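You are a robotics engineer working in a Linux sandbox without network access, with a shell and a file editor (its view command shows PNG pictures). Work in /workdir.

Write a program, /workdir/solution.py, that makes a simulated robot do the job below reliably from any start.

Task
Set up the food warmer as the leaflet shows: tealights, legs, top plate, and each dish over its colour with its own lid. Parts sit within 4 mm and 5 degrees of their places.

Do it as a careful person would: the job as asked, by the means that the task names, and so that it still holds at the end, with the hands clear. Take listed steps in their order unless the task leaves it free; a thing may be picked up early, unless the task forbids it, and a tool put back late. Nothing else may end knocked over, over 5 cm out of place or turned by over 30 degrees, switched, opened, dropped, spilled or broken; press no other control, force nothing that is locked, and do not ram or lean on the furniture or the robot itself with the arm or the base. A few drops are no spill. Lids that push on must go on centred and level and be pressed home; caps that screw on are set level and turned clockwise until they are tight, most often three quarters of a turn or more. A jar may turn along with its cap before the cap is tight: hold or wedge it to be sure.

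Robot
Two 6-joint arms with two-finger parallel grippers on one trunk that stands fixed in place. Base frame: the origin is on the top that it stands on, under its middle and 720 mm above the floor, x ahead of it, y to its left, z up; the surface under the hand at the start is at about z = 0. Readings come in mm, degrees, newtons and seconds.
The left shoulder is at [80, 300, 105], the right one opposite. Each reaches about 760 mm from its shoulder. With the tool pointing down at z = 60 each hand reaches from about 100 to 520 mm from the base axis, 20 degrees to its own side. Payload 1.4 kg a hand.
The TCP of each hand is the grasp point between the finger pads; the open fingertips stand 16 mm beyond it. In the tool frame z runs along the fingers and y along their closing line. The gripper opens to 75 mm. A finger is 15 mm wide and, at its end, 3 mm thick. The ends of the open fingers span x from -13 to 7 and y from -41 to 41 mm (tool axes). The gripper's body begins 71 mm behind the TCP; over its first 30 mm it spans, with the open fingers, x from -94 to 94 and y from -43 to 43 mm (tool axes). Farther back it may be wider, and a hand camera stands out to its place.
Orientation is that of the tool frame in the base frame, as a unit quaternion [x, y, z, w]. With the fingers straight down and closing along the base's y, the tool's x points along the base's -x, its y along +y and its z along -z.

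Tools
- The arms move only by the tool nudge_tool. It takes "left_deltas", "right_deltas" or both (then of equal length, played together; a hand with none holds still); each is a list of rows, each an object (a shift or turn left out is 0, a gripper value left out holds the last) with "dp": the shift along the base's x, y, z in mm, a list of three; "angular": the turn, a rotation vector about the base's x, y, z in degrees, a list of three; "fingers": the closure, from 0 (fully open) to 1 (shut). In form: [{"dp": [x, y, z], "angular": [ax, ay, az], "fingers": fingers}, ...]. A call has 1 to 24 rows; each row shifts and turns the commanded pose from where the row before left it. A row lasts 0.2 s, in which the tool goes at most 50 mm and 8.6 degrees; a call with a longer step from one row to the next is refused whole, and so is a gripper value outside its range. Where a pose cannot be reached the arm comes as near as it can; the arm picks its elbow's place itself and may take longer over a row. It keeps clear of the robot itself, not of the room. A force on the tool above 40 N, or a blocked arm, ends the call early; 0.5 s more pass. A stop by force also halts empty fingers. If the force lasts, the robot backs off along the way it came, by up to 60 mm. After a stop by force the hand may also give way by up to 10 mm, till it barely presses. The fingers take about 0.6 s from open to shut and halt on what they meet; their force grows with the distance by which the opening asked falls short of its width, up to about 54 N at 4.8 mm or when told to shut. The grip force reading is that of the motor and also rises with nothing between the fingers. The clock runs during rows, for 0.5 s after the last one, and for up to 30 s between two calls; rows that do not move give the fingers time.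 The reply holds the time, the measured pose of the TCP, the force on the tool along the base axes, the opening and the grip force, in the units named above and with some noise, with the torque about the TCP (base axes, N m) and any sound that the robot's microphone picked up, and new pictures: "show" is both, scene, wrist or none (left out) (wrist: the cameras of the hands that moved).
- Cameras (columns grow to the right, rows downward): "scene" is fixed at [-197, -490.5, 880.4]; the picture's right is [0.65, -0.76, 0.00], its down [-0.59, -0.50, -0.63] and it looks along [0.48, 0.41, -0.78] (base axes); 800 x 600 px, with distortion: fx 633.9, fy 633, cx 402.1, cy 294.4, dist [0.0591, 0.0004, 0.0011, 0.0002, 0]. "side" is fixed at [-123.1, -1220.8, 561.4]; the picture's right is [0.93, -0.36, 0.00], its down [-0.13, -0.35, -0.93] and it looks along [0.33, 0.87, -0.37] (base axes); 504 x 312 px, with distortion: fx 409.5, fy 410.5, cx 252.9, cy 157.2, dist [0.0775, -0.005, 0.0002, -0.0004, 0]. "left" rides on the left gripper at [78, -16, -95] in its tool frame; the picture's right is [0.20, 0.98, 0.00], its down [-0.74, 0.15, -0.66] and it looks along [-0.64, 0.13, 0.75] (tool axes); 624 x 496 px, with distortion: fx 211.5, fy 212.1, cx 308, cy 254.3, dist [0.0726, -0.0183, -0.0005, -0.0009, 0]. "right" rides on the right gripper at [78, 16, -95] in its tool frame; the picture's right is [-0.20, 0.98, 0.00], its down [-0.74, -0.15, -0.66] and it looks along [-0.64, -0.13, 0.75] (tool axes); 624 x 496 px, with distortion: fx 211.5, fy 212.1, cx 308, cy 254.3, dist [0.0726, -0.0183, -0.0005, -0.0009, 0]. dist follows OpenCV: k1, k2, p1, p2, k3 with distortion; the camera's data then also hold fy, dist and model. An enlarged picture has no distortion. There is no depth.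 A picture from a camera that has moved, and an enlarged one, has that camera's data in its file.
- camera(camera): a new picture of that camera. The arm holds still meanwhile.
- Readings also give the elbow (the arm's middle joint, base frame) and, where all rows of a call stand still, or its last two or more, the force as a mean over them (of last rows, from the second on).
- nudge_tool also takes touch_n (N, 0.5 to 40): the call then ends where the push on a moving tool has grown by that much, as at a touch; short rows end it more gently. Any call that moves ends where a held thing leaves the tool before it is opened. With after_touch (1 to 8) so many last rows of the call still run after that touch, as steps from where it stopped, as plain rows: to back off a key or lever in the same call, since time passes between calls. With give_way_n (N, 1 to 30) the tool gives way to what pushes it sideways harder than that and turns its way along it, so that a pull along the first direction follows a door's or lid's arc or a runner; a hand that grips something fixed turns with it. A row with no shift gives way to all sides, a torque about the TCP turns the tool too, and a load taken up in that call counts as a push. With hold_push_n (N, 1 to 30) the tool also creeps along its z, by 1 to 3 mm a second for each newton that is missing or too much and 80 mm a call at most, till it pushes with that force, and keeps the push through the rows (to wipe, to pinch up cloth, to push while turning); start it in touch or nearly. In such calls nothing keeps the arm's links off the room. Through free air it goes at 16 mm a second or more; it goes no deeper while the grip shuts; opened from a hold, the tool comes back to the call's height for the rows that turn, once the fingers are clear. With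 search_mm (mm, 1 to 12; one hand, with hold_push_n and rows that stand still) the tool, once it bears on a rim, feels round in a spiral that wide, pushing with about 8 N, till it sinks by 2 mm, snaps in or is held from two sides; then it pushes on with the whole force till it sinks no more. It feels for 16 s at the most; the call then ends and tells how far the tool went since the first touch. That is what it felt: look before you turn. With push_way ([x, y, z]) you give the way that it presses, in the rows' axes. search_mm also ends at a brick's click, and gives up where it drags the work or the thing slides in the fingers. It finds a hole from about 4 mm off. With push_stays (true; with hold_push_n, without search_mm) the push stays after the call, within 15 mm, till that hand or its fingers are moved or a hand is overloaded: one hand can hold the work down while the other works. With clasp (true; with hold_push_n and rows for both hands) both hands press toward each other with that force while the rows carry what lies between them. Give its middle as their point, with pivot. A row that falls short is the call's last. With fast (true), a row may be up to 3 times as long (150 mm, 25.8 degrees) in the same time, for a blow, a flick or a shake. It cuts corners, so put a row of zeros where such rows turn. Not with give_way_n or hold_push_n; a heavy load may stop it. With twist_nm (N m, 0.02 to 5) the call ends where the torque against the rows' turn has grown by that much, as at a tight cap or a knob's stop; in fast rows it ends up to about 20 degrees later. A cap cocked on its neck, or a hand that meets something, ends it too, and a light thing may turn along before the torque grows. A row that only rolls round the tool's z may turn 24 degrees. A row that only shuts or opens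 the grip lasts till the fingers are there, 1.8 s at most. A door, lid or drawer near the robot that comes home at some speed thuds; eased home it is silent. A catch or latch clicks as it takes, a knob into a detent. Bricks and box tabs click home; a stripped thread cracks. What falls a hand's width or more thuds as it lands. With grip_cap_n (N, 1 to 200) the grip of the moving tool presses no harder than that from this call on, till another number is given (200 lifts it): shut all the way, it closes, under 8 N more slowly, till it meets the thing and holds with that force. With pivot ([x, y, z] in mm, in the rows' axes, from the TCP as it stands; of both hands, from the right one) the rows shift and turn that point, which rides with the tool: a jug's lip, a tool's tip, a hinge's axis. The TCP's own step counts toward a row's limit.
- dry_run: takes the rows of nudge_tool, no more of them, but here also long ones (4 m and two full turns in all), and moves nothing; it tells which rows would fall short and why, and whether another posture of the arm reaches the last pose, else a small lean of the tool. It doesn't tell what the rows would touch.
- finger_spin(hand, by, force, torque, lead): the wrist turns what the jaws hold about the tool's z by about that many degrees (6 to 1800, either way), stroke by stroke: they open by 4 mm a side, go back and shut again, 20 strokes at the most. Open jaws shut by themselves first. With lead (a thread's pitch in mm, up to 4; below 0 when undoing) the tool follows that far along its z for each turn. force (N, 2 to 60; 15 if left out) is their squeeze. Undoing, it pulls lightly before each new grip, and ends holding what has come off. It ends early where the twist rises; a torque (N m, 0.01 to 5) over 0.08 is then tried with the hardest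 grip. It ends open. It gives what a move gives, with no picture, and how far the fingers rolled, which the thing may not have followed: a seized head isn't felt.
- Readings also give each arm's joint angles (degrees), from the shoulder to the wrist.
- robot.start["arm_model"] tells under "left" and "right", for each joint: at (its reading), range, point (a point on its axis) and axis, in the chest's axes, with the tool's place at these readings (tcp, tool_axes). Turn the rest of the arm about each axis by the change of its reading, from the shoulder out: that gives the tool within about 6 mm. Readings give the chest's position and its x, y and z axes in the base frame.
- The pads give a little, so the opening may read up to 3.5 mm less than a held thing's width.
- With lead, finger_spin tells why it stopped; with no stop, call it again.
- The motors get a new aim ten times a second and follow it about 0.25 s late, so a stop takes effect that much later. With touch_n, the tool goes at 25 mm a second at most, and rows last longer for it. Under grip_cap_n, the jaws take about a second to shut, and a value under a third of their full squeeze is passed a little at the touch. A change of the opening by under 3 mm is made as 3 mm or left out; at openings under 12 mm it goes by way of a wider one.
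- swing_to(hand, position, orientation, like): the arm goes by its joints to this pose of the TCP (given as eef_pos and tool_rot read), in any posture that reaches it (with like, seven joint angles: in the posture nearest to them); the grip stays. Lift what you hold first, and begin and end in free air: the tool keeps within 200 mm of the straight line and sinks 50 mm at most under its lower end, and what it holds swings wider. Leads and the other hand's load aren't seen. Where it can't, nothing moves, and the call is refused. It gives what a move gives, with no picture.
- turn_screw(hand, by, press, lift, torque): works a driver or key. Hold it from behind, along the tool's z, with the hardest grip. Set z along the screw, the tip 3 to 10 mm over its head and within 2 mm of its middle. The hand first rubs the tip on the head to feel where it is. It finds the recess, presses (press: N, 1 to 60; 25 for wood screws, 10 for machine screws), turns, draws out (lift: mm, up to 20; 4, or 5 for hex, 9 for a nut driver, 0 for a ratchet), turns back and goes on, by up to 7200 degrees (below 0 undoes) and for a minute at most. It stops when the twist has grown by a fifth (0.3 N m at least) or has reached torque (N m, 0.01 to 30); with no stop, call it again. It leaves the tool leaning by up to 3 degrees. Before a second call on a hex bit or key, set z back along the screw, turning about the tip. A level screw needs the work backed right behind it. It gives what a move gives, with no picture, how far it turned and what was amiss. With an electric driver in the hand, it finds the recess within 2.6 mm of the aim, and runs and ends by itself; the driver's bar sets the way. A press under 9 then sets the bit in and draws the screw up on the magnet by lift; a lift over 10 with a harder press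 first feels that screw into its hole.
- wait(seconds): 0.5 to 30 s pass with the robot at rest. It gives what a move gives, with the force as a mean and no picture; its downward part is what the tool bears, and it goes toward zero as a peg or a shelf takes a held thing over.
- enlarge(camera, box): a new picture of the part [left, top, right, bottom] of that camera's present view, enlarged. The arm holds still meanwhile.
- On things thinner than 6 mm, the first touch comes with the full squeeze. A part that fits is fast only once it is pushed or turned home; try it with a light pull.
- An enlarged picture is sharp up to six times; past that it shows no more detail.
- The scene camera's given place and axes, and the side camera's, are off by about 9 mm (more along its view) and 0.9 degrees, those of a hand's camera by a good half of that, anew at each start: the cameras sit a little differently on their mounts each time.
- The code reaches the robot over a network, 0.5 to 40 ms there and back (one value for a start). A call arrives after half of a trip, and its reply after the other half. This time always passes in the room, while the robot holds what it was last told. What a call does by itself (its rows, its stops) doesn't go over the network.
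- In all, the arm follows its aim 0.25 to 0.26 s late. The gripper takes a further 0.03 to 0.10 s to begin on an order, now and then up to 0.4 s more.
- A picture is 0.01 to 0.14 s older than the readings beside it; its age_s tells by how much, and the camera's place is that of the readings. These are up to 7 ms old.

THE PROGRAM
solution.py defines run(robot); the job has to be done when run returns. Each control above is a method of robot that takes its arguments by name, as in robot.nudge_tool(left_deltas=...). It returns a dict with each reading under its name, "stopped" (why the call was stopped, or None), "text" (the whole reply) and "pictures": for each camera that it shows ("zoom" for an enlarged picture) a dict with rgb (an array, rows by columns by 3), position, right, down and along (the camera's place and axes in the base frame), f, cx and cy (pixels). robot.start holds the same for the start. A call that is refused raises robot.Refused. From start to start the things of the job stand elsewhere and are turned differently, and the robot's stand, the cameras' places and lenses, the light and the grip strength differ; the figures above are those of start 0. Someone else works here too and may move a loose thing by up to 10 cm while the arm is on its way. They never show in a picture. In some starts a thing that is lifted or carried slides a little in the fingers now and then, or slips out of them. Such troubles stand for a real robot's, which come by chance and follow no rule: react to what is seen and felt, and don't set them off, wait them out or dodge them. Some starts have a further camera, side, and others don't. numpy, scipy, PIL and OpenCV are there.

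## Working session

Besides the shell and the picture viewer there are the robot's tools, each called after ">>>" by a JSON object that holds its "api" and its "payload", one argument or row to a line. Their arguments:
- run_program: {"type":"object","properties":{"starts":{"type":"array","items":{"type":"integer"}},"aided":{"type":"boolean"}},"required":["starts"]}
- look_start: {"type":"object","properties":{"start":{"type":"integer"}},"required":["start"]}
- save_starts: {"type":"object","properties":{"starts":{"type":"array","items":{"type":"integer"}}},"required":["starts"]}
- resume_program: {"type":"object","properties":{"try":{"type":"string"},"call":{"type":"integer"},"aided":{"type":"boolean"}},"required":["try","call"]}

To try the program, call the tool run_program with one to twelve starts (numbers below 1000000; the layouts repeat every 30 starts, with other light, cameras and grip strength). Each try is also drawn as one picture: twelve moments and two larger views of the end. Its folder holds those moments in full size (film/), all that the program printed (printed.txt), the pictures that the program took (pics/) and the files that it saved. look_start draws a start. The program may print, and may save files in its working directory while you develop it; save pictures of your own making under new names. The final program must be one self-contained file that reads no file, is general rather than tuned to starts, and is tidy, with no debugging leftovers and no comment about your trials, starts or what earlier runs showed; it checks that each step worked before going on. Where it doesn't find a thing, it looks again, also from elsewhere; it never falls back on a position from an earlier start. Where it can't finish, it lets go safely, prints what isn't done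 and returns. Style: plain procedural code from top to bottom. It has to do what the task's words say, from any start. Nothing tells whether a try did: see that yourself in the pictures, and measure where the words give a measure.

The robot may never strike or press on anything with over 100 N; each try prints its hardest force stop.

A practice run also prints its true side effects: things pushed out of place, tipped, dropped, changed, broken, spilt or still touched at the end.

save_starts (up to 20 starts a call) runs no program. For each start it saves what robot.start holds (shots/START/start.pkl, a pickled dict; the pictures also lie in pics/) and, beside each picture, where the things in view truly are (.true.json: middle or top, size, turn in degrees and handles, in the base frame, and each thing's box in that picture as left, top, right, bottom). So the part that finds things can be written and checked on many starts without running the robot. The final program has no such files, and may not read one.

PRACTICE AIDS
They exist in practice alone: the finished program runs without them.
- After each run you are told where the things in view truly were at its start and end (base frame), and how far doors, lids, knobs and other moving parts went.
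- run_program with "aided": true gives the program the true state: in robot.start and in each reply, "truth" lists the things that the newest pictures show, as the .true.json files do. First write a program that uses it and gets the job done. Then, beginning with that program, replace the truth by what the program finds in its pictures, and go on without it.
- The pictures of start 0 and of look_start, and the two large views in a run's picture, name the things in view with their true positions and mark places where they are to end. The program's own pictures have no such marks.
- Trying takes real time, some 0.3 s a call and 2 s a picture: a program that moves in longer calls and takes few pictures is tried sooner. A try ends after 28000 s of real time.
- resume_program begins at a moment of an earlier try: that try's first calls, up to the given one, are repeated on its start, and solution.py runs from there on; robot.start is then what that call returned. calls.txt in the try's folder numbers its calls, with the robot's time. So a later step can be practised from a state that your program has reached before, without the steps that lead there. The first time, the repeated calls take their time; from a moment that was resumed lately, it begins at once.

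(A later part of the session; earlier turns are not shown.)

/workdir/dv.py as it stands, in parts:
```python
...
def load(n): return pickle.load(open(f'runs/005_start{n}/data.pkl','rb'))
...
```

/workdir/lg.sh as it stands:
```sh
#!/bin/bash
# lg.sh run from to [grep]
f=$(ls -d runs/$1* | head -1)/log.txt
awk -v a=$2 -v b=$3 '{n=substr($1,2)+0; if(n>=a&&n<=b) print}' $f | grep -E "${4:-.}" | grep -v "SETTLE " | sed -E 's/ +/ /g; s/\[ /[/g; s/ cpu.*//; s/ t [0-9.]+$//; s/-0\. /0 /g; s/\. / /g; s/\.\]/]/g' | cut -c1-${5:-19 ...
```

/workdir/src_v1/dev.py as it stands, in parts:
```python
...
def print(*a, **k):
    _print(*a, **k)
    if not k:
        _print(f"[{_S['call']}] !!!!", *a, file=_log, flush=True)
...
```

```bash
cd /workdir && ./lg.sh 016_start1 528 570 . 170 | grep -v locate | head -70; ./lg.sh 016_start1 36 46 . 170 | grep -v locate
```

```text
[528] refit green dish slack 1 support 0.86 change [-0.4 0.1 -0.1 0.2 0.5 0 ]
[528] look plate [236.7 -181.7 96.9] yaw 0.3 tilt 0.0 change [-0.1 0 0 0 0 0.2] TRUE [240.0, -190.0] foot 97.0 yaw -90.0 tilt 0
[528] look green dish [235.3 -279.5 109.6] yaw 72.1 tilt 0.6 change [0 0.7 1.4 0.3 0.4 -0.3] TRUE [237.0, -280.0] foot 109.0 yaw -124.0 tilt 1
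[529] .r n3 cmd [-0.2 -0.8 -7.7 -0.3 -0.4 0.5] got [-1 -0.8 -7.3 -0.1 -0.3 0.3] at [197.8 -271.5 144.4] F [1.3 -0.2 0.3] op 11.8 g 29.6
[530] .r n2 cmd [2.6 0.4 0 0 0 0 ] got [2.3 0.1 -0.7 0 -0.2 0.1] at [200.1 -271.4 143.7] F [-1.4 0.5 -1 ] op 11.8 g 30.2
[530] settled [0.1 0.4 0.9 -0.1 -0.1 -0.1]
[531] .r n2 cmd [0.1 0.3 -5 0 0 0 ] got [0.8 0.4 -3.6 -0.1 -0.1 0.1] at [200.9 -271 140.1] F [-0.9 0.2 -0.8] op 11.8 g 29.7
[532] .r n2 cmd [-0.5 0 -5 0 0 0 ] got [0.2 -1.6 -2.1 -0.3 -0.5 -0.1] at [201.1 -272.6 138 ] F [0.3 -0.7 2.2] op 11.8 g 29.4
[533] .r n2 cmd [-0.6 1.1 -5 0 0 0 ] got [-0.3 0.4 -0.9 0.3 -0.5 0 ] at [200.8 -272.2 137.1] F [-0.6 -0.4 6.3] op 11.8 g 29.5
[534] .r n2 cmd [-0.4 0.9 -5 0 0 0 ] got [-0.5 0.2 -0.9 -0.1 -0.6 -0.1] at [200.3 -272 136.2] F [-0.8 -0.2 9.7] op 11.6 g 29.4
[535] .r n2 cmd [-0.1 0.8 -5 0 0 0 ] got [-0.2 0.3 -2.2 -0.1 -0.5 0.1] at [200.1 -271.7 134 ] F [-2.6 -0.8 13.8] op 11.6 g 29.9
[536] .r n2 cmd [0 0.6 -5 0 0 0 ] got [-2.2 -2.2 -14.8 -1.2 1.4 -0.1] at [197.9 -273.9 119.2] F [-3.1 -1.2 3.7] op 11.8 g 29.5
[537] .r n2 cmd [0 0 -2 0 0 0] got [0 0.3 -0.1 0 0 0 ] at [197.9 -273.6 119.1] F [-1.3 -1.3 6.1] op 11.8 g 30.0
[538] .r n2 cmd [0 0 -2 0 0 0] got [0 -0.2 -0.1 0 0 0 ] at [197.9 -273.8 119 ] F [-0.7 0.7 8.9] op 11.8 g 30.2
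[539] .r n2 cmd [0 0 -2 0 0 0] got [0.1 0 -0.1 0 0 0 ] at [198 -273.8 118.9] F [-0.7 0.1 10.2] op 11.8 g 30.3
[540] .r n2 cmd [0 0 -2 0 0 0] got [-0.1 -0.2 -0.1 0.1 -0.4 -0.1] at [197.9 -274 118.8] F [-0.8 0.9 13.4] op 11.8 g 30.3
[541] .r n4 cmd [0 0 8 0 0 0] got [0.4 0.1 0.5 -0.3 0.6 0 ] at [198.3 -273.9 119.3] F [-1.1 0.3 3.8] op 11.8 g 30.1
[541] LET_GO green dish [235.7 -283.9 78.2] yaw 72.2 tilt 1.7 right at [195.7 -275.4 119.9] lean 9 roll 62
[542] .r n3 cmd [0 0 0 0 0 0] got [2.9 0.1 1.6 -0.3 -0.8 0.2] at [201.2 -273.8 120.9] F [0.7 -0.5 2 ] op 26.8 g 0.1
[543] .r n6 cmd [2.6 -6.1 25.2 -2 -1.3 -0.1] got [2.6 0.2 18.2 0.1 -0.7 -0.1] at [203.8 -273.6 139.1] F [0.5 -0.6 -0.7] op 26.8 g 0.1
[544] refit green dish slack 1 support 0.94 change [0.7 -1.9 -0.2 0 0.4 0 ]
[544] look plate [236.5 -181.7 97 ] yaw 0.5 tilt 0.0 change [-0.2 0 0 0 0 0.1] TRUE [240.0, -189.0] foot 97.0 yaw -90.0 tilt 0
[544] look green dish [236.4 -285.9 66.7] yaw 72.2 tilt 0.4 change [0.7 -1.9 -0.2 0 0.4 0 ] TRUE [239.0, -286.0] foot 67.0 yaw -124.0 tilt 0
[544] seated? green dish False [6.2 -0.2 0.4]
[544] seated? green dish False [6.2 -0.2 0.4]
[544] PICK green dish right at [264.2 -254.7 112.6] lean 7 roll -54
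[545] .r n3 cmd [0 0 0 0 0 0] got [0.1 0.1 0.1 0 0 0 ] at [203.9 -273.5 139.2] F [0.1 -0.3 -1.5] op 26.8 g 0.1
[546] .r n24 cmd [67.9 19.4 -2.6 4.3 -0.2 -114.2] got [67.4 18.4 -0.9 3.3 0 -114 ] at [271.3 -255.1 138.3] F [-1.1 0 0.3] op 26.8 g 0.1
[547] .r n3 cmd [-2.2 0.7 -8.1 0.8 -0.5 -0.2] got [-1.2 0.5 -8.5 0.9 0 -0.3] at [270.1 -254.6 129.8] F [1.6 0.8 0.3] op 26.8 g 0.1
[548] look green dish [236 -286.8 66.7] yaw 72.2 tilt 0.4 change [-0.3 -0.9 0 0 0 0 ] TRUE [239.0, -286.0] foot 67.0 yaw -124.0 tilt 0
[549] .r n3 cmd [-1.9 -0.7 -6.4 0 -0.1 -0.4] got [-2.1 -0.5 -6 0.1 -0.3 -0.2] at [268 -255.1 123.8] F [0.3 1.2 0 ] op 26.8 g 0.0
[549] settled [-0.8 0 0 -0.2 -0.2 0 ]
[550] .r n4 cmd [-0.8 0 -12 -0.2 -0.2 0 ] got [-0.1 0.1 -5.6 0.2 -1.2 -0.3] at [267.9 -255 118.2] F [1.2 -0.3 5.9] op 26.8 g 0.1
[551] .r n3 cmd [-0.7 -0.1 -6.3 -0.4 1 0.2] got [0.1 0.2 -0.4 0 0.1 0.1] at [268 -254.8 117.8] F [-0.3 -0.5 10.3] op 26.6 g 0.1
[552] .r n2 cmd [-0.8 -0.3 -5.9 -0.5 0.9 0.1] got [-0.1 0.5 -0.3 -0.2 0 0.2] at [267.9 -254.3 117.5] F [0 -1.4 15.5] op 26.4 g 0.0
[552] !!!! green dish: something is in the hand's way
[552] seated? green dish False [7.2 -0.2 0.4]
[552] PICK green dish right at [263.3 -255.1 113 ] lean 8 roll -54
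[553] .r n3 cmd [0 0 0 0 0 0] got [-0.1 0.1 0.1 0.1 0.1 0 ] at [267.8 -254.2 117.6] F [0.8 -2.5 14.8] op 26.6 g 0.0
[554] .r n5 cmd [0.8 1.1 36.9 -1.8 -4.8 0 ] got [-0.9 -0.1 19.2 -2.7 -2.4 0.2] at [266.9 -254.3 136.8] F [-0.8 -0.3 -0.7] op 26.8 g 0.1
[555] .r n2 cmd [-0.3 -0.1 -6.5 -0.3 0.3 0.2] got [-1 0.4 -6.4 -0.1 0.4 0 ] at [265.9 -253.9 130.4] F [0.2 0.1 1.2] op 26.8 g 0.1
[556] refit yellow lid slack 8 support 0.60 change [0.7 3.8 0 0 0 0 ]
[556] refit yellow lid slack 8 support 0.60 change [8 4.3 0 0 0 0 ]
[556] refit yellow lid slack 8 support 0.00 change [0 0 0 0 0 0]
[556] refit yellow lid slack 8 support 0.00 change [0 0 0 0 0 0]
[556] look green dish [236.1 -286.8 66.7] yaw 72.2 tilt 0.4 change [0 0 0 0 0 0] TRUE [238.0, -285.0] foot 67.0 yaw -124.0 tilt 0
[557] .r n3 cmd [0.3 0.6 -6.3 -0.1 -0.1 0.2] got [0.4 0.5 -6.1 0 -0.1 0 ] at [266.3 -253.4 124.3] F [-0.6 0.1 -0.7] op 26.8 g 0.0
[557] settled [0.6 -0.4 -0.4 -0.3 -0.1 0.4]
[558] .r n4 cmd [0.6 -0.4 -12.4 -0.3 -0.1 0.4] got [0.9 -0.1 -5.3 -0.5 -0.5 0.4] at [267.2 -253.5 119 ] F [0.9 0.4 6.6] op 26.8 g 0.0
[559] .r n3 cmd [-0.3 -0.3 -7 0 0 0 ] got [-0.2 0 -0.5 0.3 -1.1 0.1] at [267 -253.5 118.5] F [0.8 -0.6 11.7] op 26.6 g 0.2
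[560] .r n3 cmd [-0.1 -0.3 -6.5 -0.1 1.6 -0.1] got [0.1 0.3 -0.8 0.5 0.3 0.2] at [267.1 -253.2 117.7] F [-1.5 -1.4 14.7] op 26.4 g 0.0
[561] .r n2 cmd [-0.2 -0.6 -5.7 0 0 0 ] got [0 0.1 -0.3 0.1 -0.1 0 ] at [267.1 -253.1 117.4] F [0.9 -2.1 21.2] op 26.4 g 0.1
[562] .r n2 cmd [-0.2 -0.7 -5.4 0 0 0 ] got [-0.5 -0.1 -1.1 0.1 0.1 0 ] at [266.6 -253.2 116.3] F [0.2 -2.2 24.5] op 26.4 g 0.0
[563] .r n2 cmd [0.3 -0.6 -4.3 0 0 0 ] got [-1.1 -0.2 -2.3 0.3 0.1 0.1] at [265.5 -253.4 114 ] F [0.1 -2.3 26.7] op 26.4 g 0.1
[563] settled [1.4 -0.4 -2 -1.1 1.2 -0.5]
[564] .r n3 cmd [0 0 0 0 0 0] got [2.1 1 -0.9 0.4 -0.3 -0.2] at [267.6 -252.4 113.1] F [-0.2 -1.9 26.3] op 10.8 g 26.6
[565] .r n5 cmd [2.1 1 19.1 0.4 -0.3 -0.2] got [1.7 0.4 4.1 -0.2 1 -0.4] at [269.3 -252 117.2] F [0.4 -1.5 13.5] op 10.6 g 26.7
[566] refit green dish slack 1 support 0.88 change [4 2.7 -2.9 0.9 0.4 0 ]
[566] look green dish [239.2 -284.2 69.4] yaw -41.8 tilt 2.0 change [2.5 2.2 -2.1 1.1 0.4 -0.2] TRUE [243.0, -285.0] foot 67.0 yaw -119.0 tilt 1
[566] PUT_DOWN green dish spot [220 70 8] yaw 90.0 tilt 0.0
[567] .r n24 cmd [8.7 201.6 55.8 -1.8 -9.7 68.8] got [9.1 196.6 40.1 -1.2 -7.5 69 ] at [278.4 -55.4 157.3] F [0.2 0 -0.1] op 10.4 g 26.7
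[568] .r n15 cmd [-92.1 134.1 -1.5 0.9 -5.6 43.9] got [-68.5 109.1 19.4 3.2 -5.8 35.1] at [209.9 53.7 176.7] F [-0.5 -0.1 -1.4] op 5.2 g 0.0
[568] STOP/TEXT stopped in row 12 (right hand): the held thing left the tool; the commanded pose is now the measured one ['stopped in row 12 (right hand): the held thing 
[568] !!!! green dish: the arm stopped: stopped in row 12 (right hand): the held thing left the tool; the commanded pose is now the measured one
[568] PUT_DOWN green dish spot [220 70 8] yaw 90.0 tilt 0.0
[569] .r n11 cmd [-25.7 29.7 5.9 -2.5 3.5 9.8] got [-25 29.3 6.1 -2.3 3.7 9.2] at [184.9 83 182.8] F [0.4 0.6 1.4] op 0.0 g 18.4
[569] !!!! green dish: the green dish slipped out
[569] SEARCH green dish
[570] .r n24 cmd [167.2 -298.5 -12.1 -2.3 6.8 -55.9] got [166.9 -297.4 -12.5 -3.2 6.7 -55.5] at [351.8 -214.4 170.3] F [1.7 1.4 1.6] op 0.0 g 18.6
[36] .l n24 cmd [-254.2 -21.6 12.4 -0.5 0.6 10.5] got [-253.5 -22.1 12.8 -0.3 0.4 10.3] at [216.5 16.1 68.8] F [4.4 -4.3 0.3] op 36.8 g 14.2
[37] .l n4 cmd [-27.8 9.7 -5.5 0 0.1 1.4] got [-28 10.2 -5.6 0.1 0.2 1.3] at [188.5 26.3 63.2] F [1.6 -0.4 0.5] op 36.8 g 13.9
[38] .l n4 cmd [-0.1 0.6 -18 -0.1 0.2 0.3] got [0 0.2 -15.3 -0.5 -0.2 0.5] at [188.5 26.5 47.9] F [-0.6 -0.2 0.5] op 36.8 g 14.6
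[39] refit tealight 2 slack 1 support 0.13 change [0.3 -1.1 0.8 0.4 -0.2 0 ]
[39] refit tealight 2 slack 3 support 0.48 change [0.2 -1 2.2 -1.1 -0.6 0 ]
[39] refit tealight 2 slack 8 support 0.58 change [-4.7 7.9 7 -15.9 -9.3 0 ]
[39] look tealight 2 [184.4 38.1 27 ] yaw -66.5 tilt 19.0 change [-6 8.6 6.3 -15.9 -9.4 -0.4] TRUE [193.0, 30.0] foot 21.0 yaw -78.0 tilt 1
[40] .l n8 cmd [8.6 -12.9 -13.1 15.9 9.3 0.1] got [6.5 -9.7 -9.7 15.8 9.6 0.2] at [195 16.8 38.2] F [-1 2 1.8] op 36.8 g 14.2
[41] .l n3 cmd [2 -2.7 -5.9 0 0 0 ] got [0.2 -0.7 -0.4 0.5 0.2 0.1] at [195.2 16.1 37.8] F [-1.5 1.4 5.8] op 36.8 g 13.9
[42] .l n3 cmd [1.8 -2.1 -5.7 0 0 0 ] got [-0.7 1.1 -2.5 0.8 0.4 0 ] at [194.5 17.2 35.3] F [-1.3 2.3 6.8] op 36.8 g 14.2
[42] !!!! tealight 2: something is in the hand's way
[42] PUT_DOWN tealight 2 spot [190 30 8] yaw 90.0 tilt 0.0
[43] .l n6 cmd [-6.3 4 32 0 -0.1 -12 ] got [0.6 -4.2 16.7 -0.9 -0.6 -11.7] at [195.1 13 52 ] F [-0.3 1.1 -0.8] op 36.8 g 14.1
[44] .l n4 cmd [-0.7 0.1 -17.9 0 0.1 -0.6] got [-0.7 -0.6 -15.8 -0.6 -0.2 -0.5] at [194.4 12.4 36.2] F [0.3 -0.8 0.6] op 36.8 g 13.6
[45] refit tealight 2 slack 1 support 0.36 change [0.4 -1.1 0.7 -0.1 -0.3 0 ]
[45] refit tealight 2 slack 3 support 0.37 change [0.3 -0.6 1.3 -0.6 -0.4 0 ]
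[45] refit tealight 2 slack 8 support 0.73 change [2.8 -8.4 -6.9 9.9 3.8 0 ]
[45] look tealight 2 [194.3 20.9 12.9] yaw -78.0 tilt 9.9 change [4.3 -8.2 -7 9.8 3.9 0 ] TRUE [198.0, 19.0] foot 7.0 yaw -89.0 tilt 9
[46] .l n5 cmd [-5.6 11.8 6.2 -9.8 -3.9 0.1] got [-7 12.5 4.4 -9.2 -3.8 -0.4] at [187.4 24.9 40.6] F [-0.4 2.6 -0.9] op 36.8 g 14.0
```

```bash
cd /workdir && ./lg.sh 016_start1 569 720 "PICK|PUT_DOWN|LET_GO|seated|!!!!|look green|SEARCH" 170 | head -40; python3 lk.py dish held 016_start1; python3 lk.py dish loose 016_start1
```

```text
[569] !!!! green dish: the green dish slipped out
[569] SEARCH green dish
[591] PICK green dish left at [425.2 54.5 53.9] lean 7 roll -44
[598] look green dish [466.6 62.1 8 ] yaw 0.0 tilt 0.0 change [0.5 -1.1 0 0 0 0 ] TRUE [470.0, 62.0] foot 8.0 yaw -99.0 tilt 0
[603] look green dish [463.9 59.4 27 ] yaw -78.0 tilt 1.5 change [-1 -3.4 0.2 1.2 -1 0 ] TRUE [466.0, 59.0] foot 26.0 yaw -105.0 tilt 1
[603] PUT_DOWN green dish spot [220 70 8] yaw 90.0 tilt 0.0
[606] look green dish [217 67.7 19.7] yaw -114.3 tilt 1.5 change [-1.3 -1.8 0.3 -0.3 1.2 -0.1] TRUE [220.0, 69.0] foot 19.0 yaw -142.0 tilt 1
[609] look green dish [219.2 70.2 15.9] yaw -114.3 tilt 0.5 change [-0.1 -0.2 0 -0.2 0.1 0 ] TRUE [222.0, 72.0] foot 16.0 yaw -142.0 tilt 1
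[622] LET_GO green dish [219.9 69.4 8.9] yaw -114.3 tilt 0.3 left at [184.2 89.8 54.6] lean 6 roll -55
[625] look green dish [220.2 69.7 7.8] yaw -114.3 tilt 1.2 change [0.3 0.3 -0.2 -1.1 0.5 0 ] TRUE [223.0, 72.0] foot 8.0 yaw -142.0 tilt 0
[625] seated? green dish True [0.4 -0.2 1.2]
[625] PICK green dish right at [180.5 82.8 53.9] lean 7 roll -1
[632] look green dish [220 71 8] yaw -114.3 tilt 0.0 change [-0.2 1.4 0 0 0 0 ] TRUE [223.0, 72.0] foot 8.0 yaw -142.0 tilt 0
[639] look green dish [222 73.2 26.1] yaw 71.7 tilt 1.3 change [1.7 2.6 1.1 -1.1 -0.3 0 ] TRUE [225.0, 75.0] foot 24.0 yaw -135.0 tilt 1
[639] PUT_DOWN green dish seat [238 -279.9 67 ] yaw 0.4 tilt 0.0
[643] look green dish [237.1 -277.9 111.4] yaw 72.4 tilt 0.3 change [-0.7 2.9 1.7 0.1 -0.3 0.1] TRUE [238.0, -278.0] foot 112.0 yaw -134.0 tilt 0
[645] look green dish [238.5 -281.1 107.4] yaw 72.6 tilt 0.1 change [0.2 -0.2 0 0.3 0 0 ] TRUE [240.0, -281.0] foot 108.0 yaw -134.0 tilt 0
[661] LET_GO green dish [238.6 -283.2 73.6] yaw 72.6 tilt 1.1 right at [198.4 -273.4 119.2] lean 7 roll 62
[664] look green dish [238.5 -285.2 66.2] yaw 72.6 tilt 0.3 change [-0.1 -2 -0.7 0 0.3 0 ] TRUE [240.0, -285.0] foot 67.0 yaw -134.0 tilt 0
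[664] seated? green dish False [5.6 -0.7 0.3]
[664] seated? green dish False [5.6 -0.7 0.3]
[664] PICK green dish right at [265.5 -253.3 112.5] lean 8 roll -54
[668] look green dish [238.1 -287.5 66.3] yaw 72.6 tilt 0.3 change [-0.4 -2.3 0 0 0 0 ] TRUE [240.0, -285.0] foot 67.0 yaw -134.0 tilt 0
[678] look green dish [240.9 -286.3 69.1] yaw -40.5 tilt 2.0 change [2 1.4 -1.4 -0.3 1 -0.1] TRUE [244.0, -284.0] foot 67.0 yaw -131.0 tilt 1
[678] PUT_DOWN green dish spot [220 70 8] yaw 90.0 tilt 0.0
[682] look green dish [219.5 72.8 14.8] yaw 72.5 tilt 0.1 change [-0.7 2 -2.7 0.3 0.1 0 ] TRUE [225.0, 71.0] foot 10.0 yaw -18.0 tilt 2
[685] look green dish [220.3 70.4 13.3] yaw 72.5 tilt 0.5 change [0.7 0.7 -0.7 -0.1 -0.2 0 ] TRUE [225.0, 68.0] foot 8.0 yaw -18.0 tilt 2
[695] look green dish [221.4 70.1 17.5] yaw 72.2 tilt 0.9 change [1 0.1 -0.9 0.1 -0.7 0.1] TRUE [225.0, 68.0] foot 14.0 yaw -19.0 tilt 2
[704] LET_GO green dish [219.9 69.9 10.4] yaw 72.2 tilt 0.6 right at [180.7 80.4 64.3] lean 5 roll -0
[707] look green dish [221 69.6 9.2] yaw 72.2 tilt 0.9 change [1.1 -0.3 1.2 0.9 0.2 0 ] TRUE [224.0, 67.0] foot 8.0 yaw -19.0 tilt 0
[707] seated? green dish True [1.1 1.2 0.9]
[709] !!!! Not done: green dish, red lid, yellow lid, green lid
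016_start1 678 green dish [-0.1 -3.9 -0.7  0.4] True 
016_start1 682 green dish [-2.1  2.3  4.7 -1.9] True 
016_start1 685 green dish [-1.3  3.2  5.1 -1.6] True 
016_start1 695 green dish [-0.5  3.9  3.1 -1.1] True 
22 mean [ 0.4  0.3  0.7 -0.3] sd [0.92, 1.63, 1.7, 0.66] 4s
8 mean [ 0.6  0.5 -0.5  0.7] sd [0.39, 0.88, 0.46, 0.4] 2s
```

View /workdir/runs/016_start1/film.png

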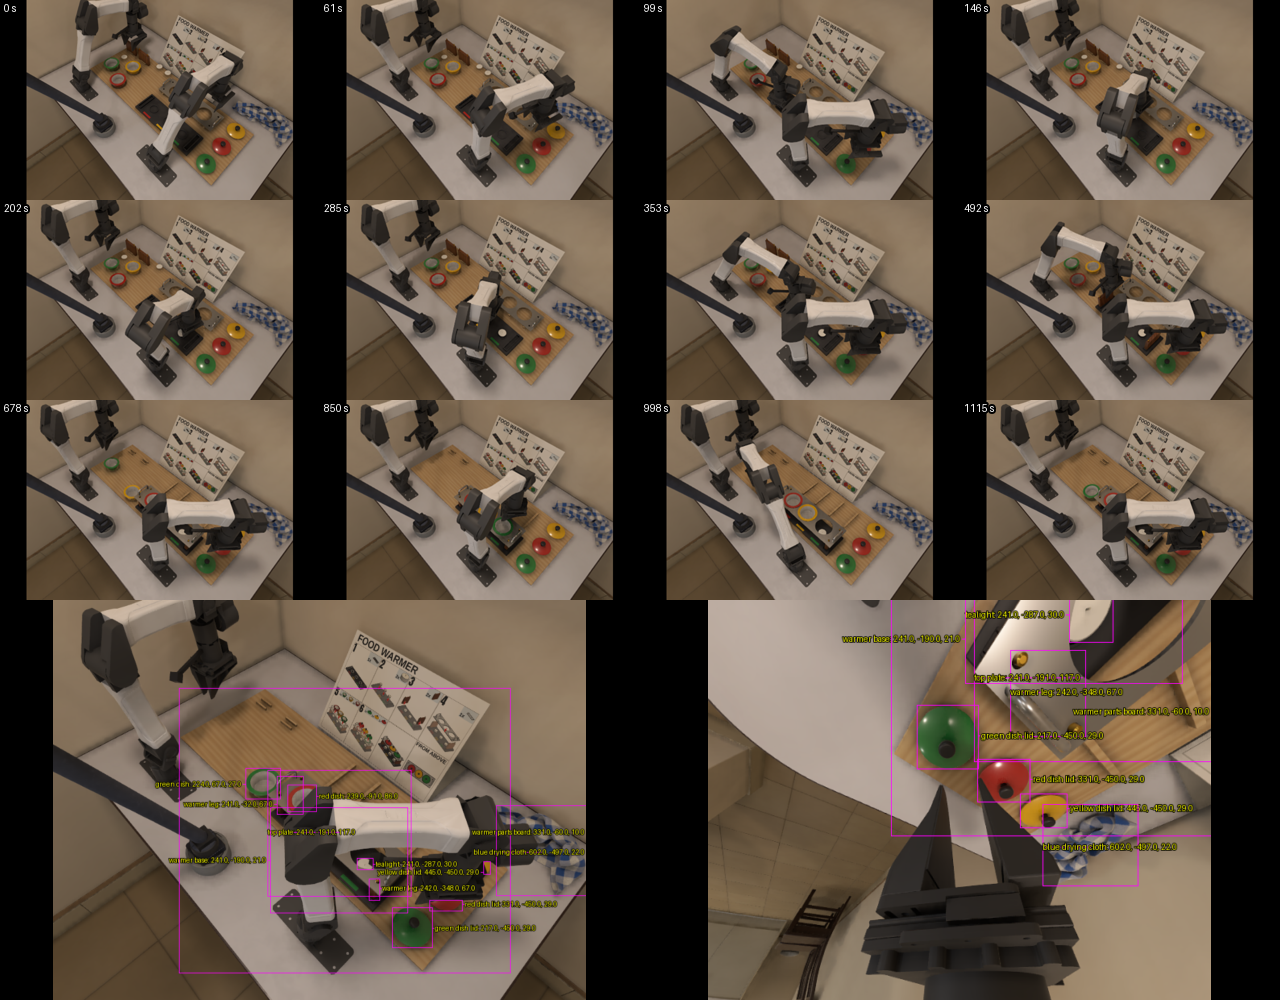

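```bash
cd /workdir && ./lg.sh 016_start1 0 545 "look (plate|base|leg)|seated. plate|LET_GO plate" 150 | tail -42; grep -A16 "SURVEY" runs/016_start1/log.txt | grep -v " \.[lr] " | head -5; ./lg.sh 016_start1 15 25 "board|base|plate|errors" 170 | grep -v locate
```

```text
[230] look leg 2 [437.5 215.4 8 ] yaw 89.9 tilt 0.0 change [-0.3 -0.1 0 0 0 -0.2] TRUE [441.0, 215.0] foot 8.0 yaw 0.0 tilt 0
[236] look leg 2 [435.9 216.6 21.2] yaw 90.0 tilt 0.9 change [-0.4 0.2 0 0.2 0.3 0 ] TRUE [440.0, 215.0] foot 21.0 yaw 0.0 tilt 1
[240] look leg 2 [219.8 60 16.1] yaw 89.8 tilt 0.5 change [-0.4 0.2 -1.7 -0.3 0.3 -0.1] TRUE [223.0, 60.0] foot 15.0 yaw 0.0 tilt 1
[247] look leg 2 [220.9 59.1 8.1] yaw 90.1 tilt 0.6 change [0.3 -0.2 0.1 0 0.6 0.2] TRUE [224.0, 59.0] foot 8.0 yaw 0.0 tilt 0
[254] look leg 2 [221.4 58.5 8 ] yaw 90.1 tilt 0.0 change [0.5 -0.7 0 0 0 0 ] TRUE [224.0, 59.0] foot 8.0 yaw 0.0 tilt 0
[261] look leg 2 [222.2 60.4 28.3] yaw 90.3 tilt 0.5 change [-0.4 0.8 0.3 0.4 0.3 0.3] TRUE [225.0, 61.0] foot 28.0 yaw 0.0 tilt 0
[265] look base [238.1 -190.7 7.9] yaw 0.2 tilt 0.0 change [0.2 0.3 0 0 0 0.1] TRUE [241.0, -190.0] foot 8.0 yaw -90.0 tilt 0
[265] look leg 2 [240.7 -346.3 42.6] yaw -0.4 tilt 3.7 change [2.4 2.7 0 -0.1 -3.7 -0.2] TRUE [241.0, -346.0] foot 38.0 yaw -91.0 tilt 3
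[267] look base [238.1 -190.6 7.9] yaw 0.2 tilt 0.0 change [0 0 0 0 0 0] TRUE [241.0, -190.0] foot 8.0 yaw -90.0 tilt 0
[267] look leg 2 [239.3 -348.6 38.7] yaw -0.8 tilt 0.6 change [0.6 -0.7 -0.2 0 -0.2 -0.6] TRUE [242.0, -348.0] foot 36.0 yaw -90.0 tilt 1
[291] look base [238.2 -190.6 7.9] yaw 0.2 tilt 0.0 change [0.1 0 0 0 0 0 ] TRUE [241.0, -190.0] foot 8.0 yaw -90.0 tilt 0
[291] look leg 2 [238.6 -349.1 21.7] yaw 0.6 tilt 0.3 change [-0.2 0.3 -0.2 -0.3 0.1 0.5] TRUE [240.0, -348.0] foot 22.0 yaw -90.0 tilt 0
[297] look leg 1 [437.5 337.9 8 ] yaw -90.0 tilt 0.0 change [-0.2 -0.6 0 0 0 -0.1] TRUE [441.0, 338.0] foot 8.0 yaw 0.0 tilt 0
[302] look leg 1 [436.8 337.5 22.2] yaw -90.1 tilt 0.5 change [-0.3 -0.4 -0.1 -0.3 -0.3 0 ] TRUE [440.0, 338.0] foot 22.0 yaw 0.0 tilt 0
[306] look base [238.1 -190.7 7.9] yaw 0.1 tilt 0.0 change [0 -0.1 0 0 0 -0.1] TRUE [241.0, -190.0] foot 8.0 yaw -90.0 tilt 0
[306] look leg 1 [238.5 -31.8 38.2] yaw 179.5 tilt 1.4 change [0.5 -0.3 -3.3 0.9 -0.5 -0.2] TRUE [241.0, -32.0] foot 37.0 yaw -91.0 tilt 1
[323] look base [238.1 -190.7 7.9] yaw 0.1 tilt 0.0 change [0 0 0 0 0 0] TRUE [241.0, -190.0] foot 8.0 yaw -90.0 tilt 0
[323] look leg 1 [238.1 -32.7 21.8] yaw 179.4 tilt 0.2 change [-0.3 0 -0.1 -0.1 -0.1 -0.7] TRUE [240.0, -32.0] foot 22.0 yaw -90.0 tilt 0
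[330] look plate [403.7 -190.1 20 ] yaw 0.0 tilt 0.0 change [0.4 0.5 0 0 0 -0.1] TRUE [406.0, -190.0] foot 20.0 yaw -90.0 tilt 0
[340] look plate [401.8 -190 33.9] yaw 0.3 tilt 1.0 change [-0.7 -0.9 0.1 0 0.3 0.2] TRUE [405.0, -189.0] foot 32.0 yaw -90.0 tilt 1
[344] look leg 1 [237.8 -33.1 21.9] yaw 179.5 tilt 0.0 change [-0.2 -0.4 0 0 0 0.1] TRUE [240.0, -32.0] foot 22.0 yaw -90.0 tilt 0
[344] look leg 2 [237.6 -348.4 21.9] yaw 0.5 tilt 0.0 change [-1 0.7 0 0 0 -0.1] TRUE [240.0, -348.0] foot 22.0 yaw -90.0 tilt 0
[344] look plate [235.3 -189.8 118.4] yaw 0.4 tilt 1.2 change [-1.6 0.3 -0.3 0 -1.2 0.3] TRUE [239.0, -189.0] foot 115.0 yaw -90.0 tilt 1
[348] look leg 1 [237.7 -32.8 21.9] yaw 179.5 tilt 0.0 change [-0.1 0.3 0 0 0 0 ] TRUE [240.0, -32.0] foot 22.0 yaw -90.0 tilt 0
[348] look leg 2 [237.2 -348.2 21.9] yaw 0.7 tilt 0.0 change [-0.4 0.2 0 0 0 0.2] TRUE [240.0, -348.0] foot 22.0 yaw -90.0 tilt 0
[348] look plate [237.2 -190.7 117.1] yaw 0.2 tilt 0.2 change [-0.3 -0.1 0 0 0 0.1] TRUE [241.0, -191.0] foot 115.0 yaw -90.0 tilt 1
[364] look leg 1 [237.7 -32.7 21.9] yaw 179.5 tilt 0.0 change [0 0 0 0 0 -0] TRUE [241.0, -32.0] foot 22.0 yaw -90.0 tilt 0
[364] look leg 2 [237.3 -348.1 21.9] yaw 0.9 tilt 0.0 change [0.1 0.1 0 0 0 0.2] TRUE [240.0, -348.0] foot 22.0 yaw -90.0 tilt 0
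[364] look plate [237 -191.1 117.8] yaw -0.4 tilt 0.4 change [0 0.2 0 0 -0.1 0 ] TRUE [241.0, -191.0] foot 116.0 yaw -91.0 tilt 0
[381] LET_GO plate [237.3 -189.7 97.6] yaw -0.0 tilt 0.3 left at [240.1 -17.8 132.7] lean 21 roll 64; right at [238.9 -361.8 132.4] lean 8 roll 19
[385] look leg 1 [238.7 -32.7 21.9] yaw -179.9 tilt 0.0 change [0.9 0 0 0 0 0.6] TRUE [241.0, -32.0] foot 22.0 yaw -90.0 tilt 0
[385] look leg 2 [237.9 -348.1 21.9] yaw 0.6 tilt 0.0 change [0.6 0 0 0 0 -0.2] TRUE [241.0, -348.0] foot 22.0 yaw -90.0 tilt 0
[385] look plate [237.6 -189.9 98 ] yaw -0.0 tilt 0.3 change [0.3 -0.2 1.1 0.2 -0.3 0 ] TRUE [242.0, -190.0] foot 97.0 yaw -90.0 tilt 0
[385] seated? plate True [0.8 1.1 0.4]
[385] seated? plate True [0.8 0 0.1]
[405] look plate [239 -190.9 96.9] yaw -0.1 tilt 0.0 change [1.4 -1 0 0 0 -0.1] TRUE [242.0, -190.0] foot 97.0 yaw -90.0 tilt 0
[407] look plate [239.1 -190.9 96.9] yaw -0.1 tilt 0.0 change [0.1 0 0 0 0 0 ] TRUE [242.0, -190.0] foot 97.0 yaw -90.0 tilt 0
[427] look plate [238.2 -190.6 96.9] yaw 0.3 tilt 0.0 change [-0.9 0.3 0 0 0 0.4] TRUE [240.0, -190.0] foot 97.0 yaw -90.0 tilt 0
[467] look plate [237.3 -190.2 96.9] yaw 0.2 tilt 0.0 change [-1.1 0.3 0 0 0 -0.1] TRUE [240.0, -190.0] foot 97.0 yaw -90.0 tilt 0
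[488] look plate [236.9 -190.7 96.9] yaw 0.1 tilt 0.0 change [-0.4 -0.5 0 0 0 -0.1] TRUE [240.0, -190.0] foot 97.0 yaw -90.0 tilt 0
[528] look plate [236.7 -181.7 96.9] yaw 0.3 tilt 0.0 change [-0.1 0 0 0 0 0.2] TRUE [240.0, -190.0] foot 97.0 yaw -90.0 tilt 0
[544] look plate [236.5 -181.7 97 ] yaw 0.5 tilt 0.0 change [-0.2 0 0 0 0 0.1] TRUE [240.0, -189.0] foot 97.0 yaw -90.0 tilt 0
[0] SURVEY 
[21]       locate cam change [-2.8 -1.1  0.4 -0.1  0.8 -2.2] [-2.4  1.1  0.6  0.6  0.5 -2.1] board:692/0.80
[21]       locate cam change [-4.7 -0.4  0.7 -0.3  0.4 -2.4] [-3.3  2.7 -0.   0.3  0.4 -2.1] board:567/0.84 base:548/0.93 plate:799/0.82 reddish:266/0.92 yellowdish:256/0.93 greendish:217/0.94 redlid:116/0.82 yellowlid:68/0.87 greenlid:103/0.86 leg1:104/0.78 leg2:126/0.78 tealight1:40/1.00 tealight2:22/1.00 tealight3:19/1.00
[21]     board [327.9 -60.3   8. ] yaw 0.1 tilt 0.0
[21]     base [ 238.4 -190.5    7.9] yaw 0.1 tilt 0.0
[21] board [327.9 -60.3 8 ] yaw 0.1 tilt 0.0
[21] base [238.4 -190.5 7.9] yaw 0.1 tilt 0.0
[21] plate [403 -190.2 20 ] yaw 0.2 tilt 0.0
[21] errors [-0.1 -0.3 0.1 1.2 -0.2 2.2 0.7 -0.8 -1.4 0 0 0 0.1 -0.4 0 ] mount [4 5 0.7 0.4 0.2 -0.2] cast [-0.7 0.1 -0.1]
[21] errors [0.3 0 -0.5 1.3 0.1 -1.2 0.2 -1.3 -1.3 0 0 0 -0.1 -0.5 0 ] mount [0.2 -4.3 0 -0.4 -0.3 0.1] cast [-0.1 0.5 0.1]
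```

```bash
cd /workdir; ./lg.sh 016_start7 319 330 . 260 | grep -v "TEXT None \['head pan[^']*'\]$" | grep -v locate | cut -c1-330 | head -30; grep -m1 "out of reach" runs/016_start7/log.txt | cut -c1-500; python3 - <<'E'
import pickle,numpy as np
s=pickle.load(open('/workdir/shots/0/start.pkl','rb'))
print(s['arm_model']['left']['range'], s['arm_model']['left']['at'])
E
```

```text
[319] .r n6 cmd [0.6 0.4 26.7 0.2 0.1 0 ] got [-0.2 0.1 26.4 0.2 0 0 ] at [241.4 -26.1 111.5] F [-0.2 -0.6 -0.4] op 31.7 g 0.0
[320] refit leg 2 slack 1 support 0.95 change [0.1 -0.2 0 -0.1 -0.1 -0.2]
[320] look base [244 -189.9 8 ] yaw -0.6 tilt 0.1 change [0 0.1 0 0 0 0 ] TRUE [241.0, -190.0] foot 8.0 yaw -90.0 tilt 0
[320] look leg 2 [246.3 -31.7 22 ] yaw 179.4 tilt 0.1 change [0.1 -0.2 0 -0.1 -0.1 -0.2] TRUE [241.0, -32.0] foot 22.0 yaw -90.0 tilt 0
[320] seated? leg 2 True [0.5 0 0.1]
[320] seated? leg 2 True [0.5 0 0 ]
[320] INSTALLED leg 2 True
[320] INSTALL plate
[320] PICK plate left at [410.8 -20.1 56.2] lean 24 roll 47; right at [407.3 -364.1 56.7] lean 8 roll 10
[321] .l n3 cmd [0 0 0 0 0 0] got [0.1 0 0 0 0 0 ] at [248.8 333.9 163.1] F [0.4 -0.3 -0.1] op 35.5 g 0.1
[321] .r n3 cmd [0 0 0 0 0 0] got [0.1 0.8 1.9 0.1 -0.1 0 ] at [241.5 -25.3 113.4] F [-0.5 -0.5 -0.6] op 35.5 g 0.0
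[322] .l n24 cmd [145.9 -162.8 -49 -7.4 -11.2 -4.9] got [143.3 -162.7 -49.3 -7.3 -10.7 -4.5] at [392.1 171.2 113.8] F [-1.2 1.4 -1.3] op 35.5 g 0.1
[323] .l n16 cmd [15.4 -180.3 -21.8 -7.4 -4.6 -3.2] got [16.5 -160.9 -22.7 -5 -4 -4.6] at [408.6 10.3 91.1] F [-1 6.5 -0.8] op 35.5 g 0.0
[324] .l n4 cmd [1.8 -19.4 -8.8 -2.4 -0.9 1.2] got [-0.5 -3.1 -0.4 -0.2 -0.1 -0.2] at [408.1 7.2 90.7] F [-5 11.2 -1 ] op 35.5 g 0.1
[324] STOP/TEXT None ['left hand out of reach, approached as far as the arm can: row 2 (row 2: the arm would meet the other arm; short by 5.0 mm and 1.0 degrees)', 'head pan, tilt: [-11.9, 57.3]']
[324] !!!! plate: the arm stopped: out of reach
[324] PICK plate left at [410.8 -20.1 56.2] lean 24 roll 47; right at [407.3 -364.1 56.7] lean 8 roll 10
[325] .l n3 cmd [0 0 0 0 0 0] got [0 -0.1 0.1 0 0 -0.1] at [408.1 7.1 90.8] F [0.9 8.7 0.9] op 35.5 g 0.1
[325] .r n3 cmd [0 0 0 0 0 0] got [0 -0.1 -0.1 0 0 0 ] at [234.7 -44.9 113.2] F [0.7 -3.1 -0.4] op 35.0 g 0.0
[326] .l n4 cmd [2.2 -16.3 1.8 -2.2 -0.8 1.4] got [0 -0.2 0 -0.1 0 0 ] at [408.1 6.9 90.8] F [0.5 6.9 1.4] op 35.5 g 0.0
[326] STOP/TEXT None ['left hand out of reach, approached as far as the arm can: row 2 (row 2: the arm would meet the other arm; short by 8.0 mm and 1.0 degrees)', 'head pan, tilt: [-11.9, 57.3]']
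[326] !!!! plate: the arm stopped: out of reach
[326] PICK plate left at [410.8 -20.1 56.2] lean 24 roll 47; right at [407.3 -364.1 56.7] lean 8 roll 10
[327] .l n3 cmd [0 0 0 0 0 0] got [0 -0.1 -0.1 0 0 0 ] at [408.1 6.8 90.7] F [1.5 7 1.8] op 35.5 g 0.0
[327] .r n3 cmd [0 0 0 0 0 0] got [-0.1 -0.1 0 0 0.1 0 ] at [234.6 -45.1 113.2] F [-0.3 -3.9 0.6] op 35.0 g 0.0
[328] .l n4 cmd [2.2 -16 1.7 -2.1 -0.7 1.6] got [0 -0.1 0 0 0 0 ] at [408.1 6.7 90.7] F [0.3 7.2 1.3] op 35.5 g 0.1
[328] STOP/TEXT None ['left hand out of reach, approached as far as the arm can: row 2 (row 2: the arm would meet the other arm; short by 8.0 mm and 1.0 degrees)', 'head pan, tilt: [-11.9, 57.3]']
[328] !!!! plate: the arm stopped: out of reach
[328] PICK plate left at [410.8 -20.1 56.2] lean 24 roll 47; right at [407.3 -364.1 56.7] lean 8 roll 10
[329] .l n3 cmd [0 0 0 0 0 0] got [-0.1 -0.4 0.1 0 0 -0.1] at [408 6.3 90.8] F [0 7.5 0.8] op 35.5 g 0.0
[324]    STOP/TEXT None ['left hand out of reach, approached as far as the arm can: row 2 (row 2: the arm would meet the other arm; short by 5.0 mm and 1.0 degrees)', 'head pan, tilt: [-11.9, 57.3]']
[[-148.0, 173.0], [-88.0, 118.0], [0.0, 0.0], [2.0, 175.0], [-88.0, 88.0], [2.0, 178.0], [-118.0, 118.0]] [0.36, 25.68, 0.0, 75.82, 79.89, 89.79, 0.38]
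```

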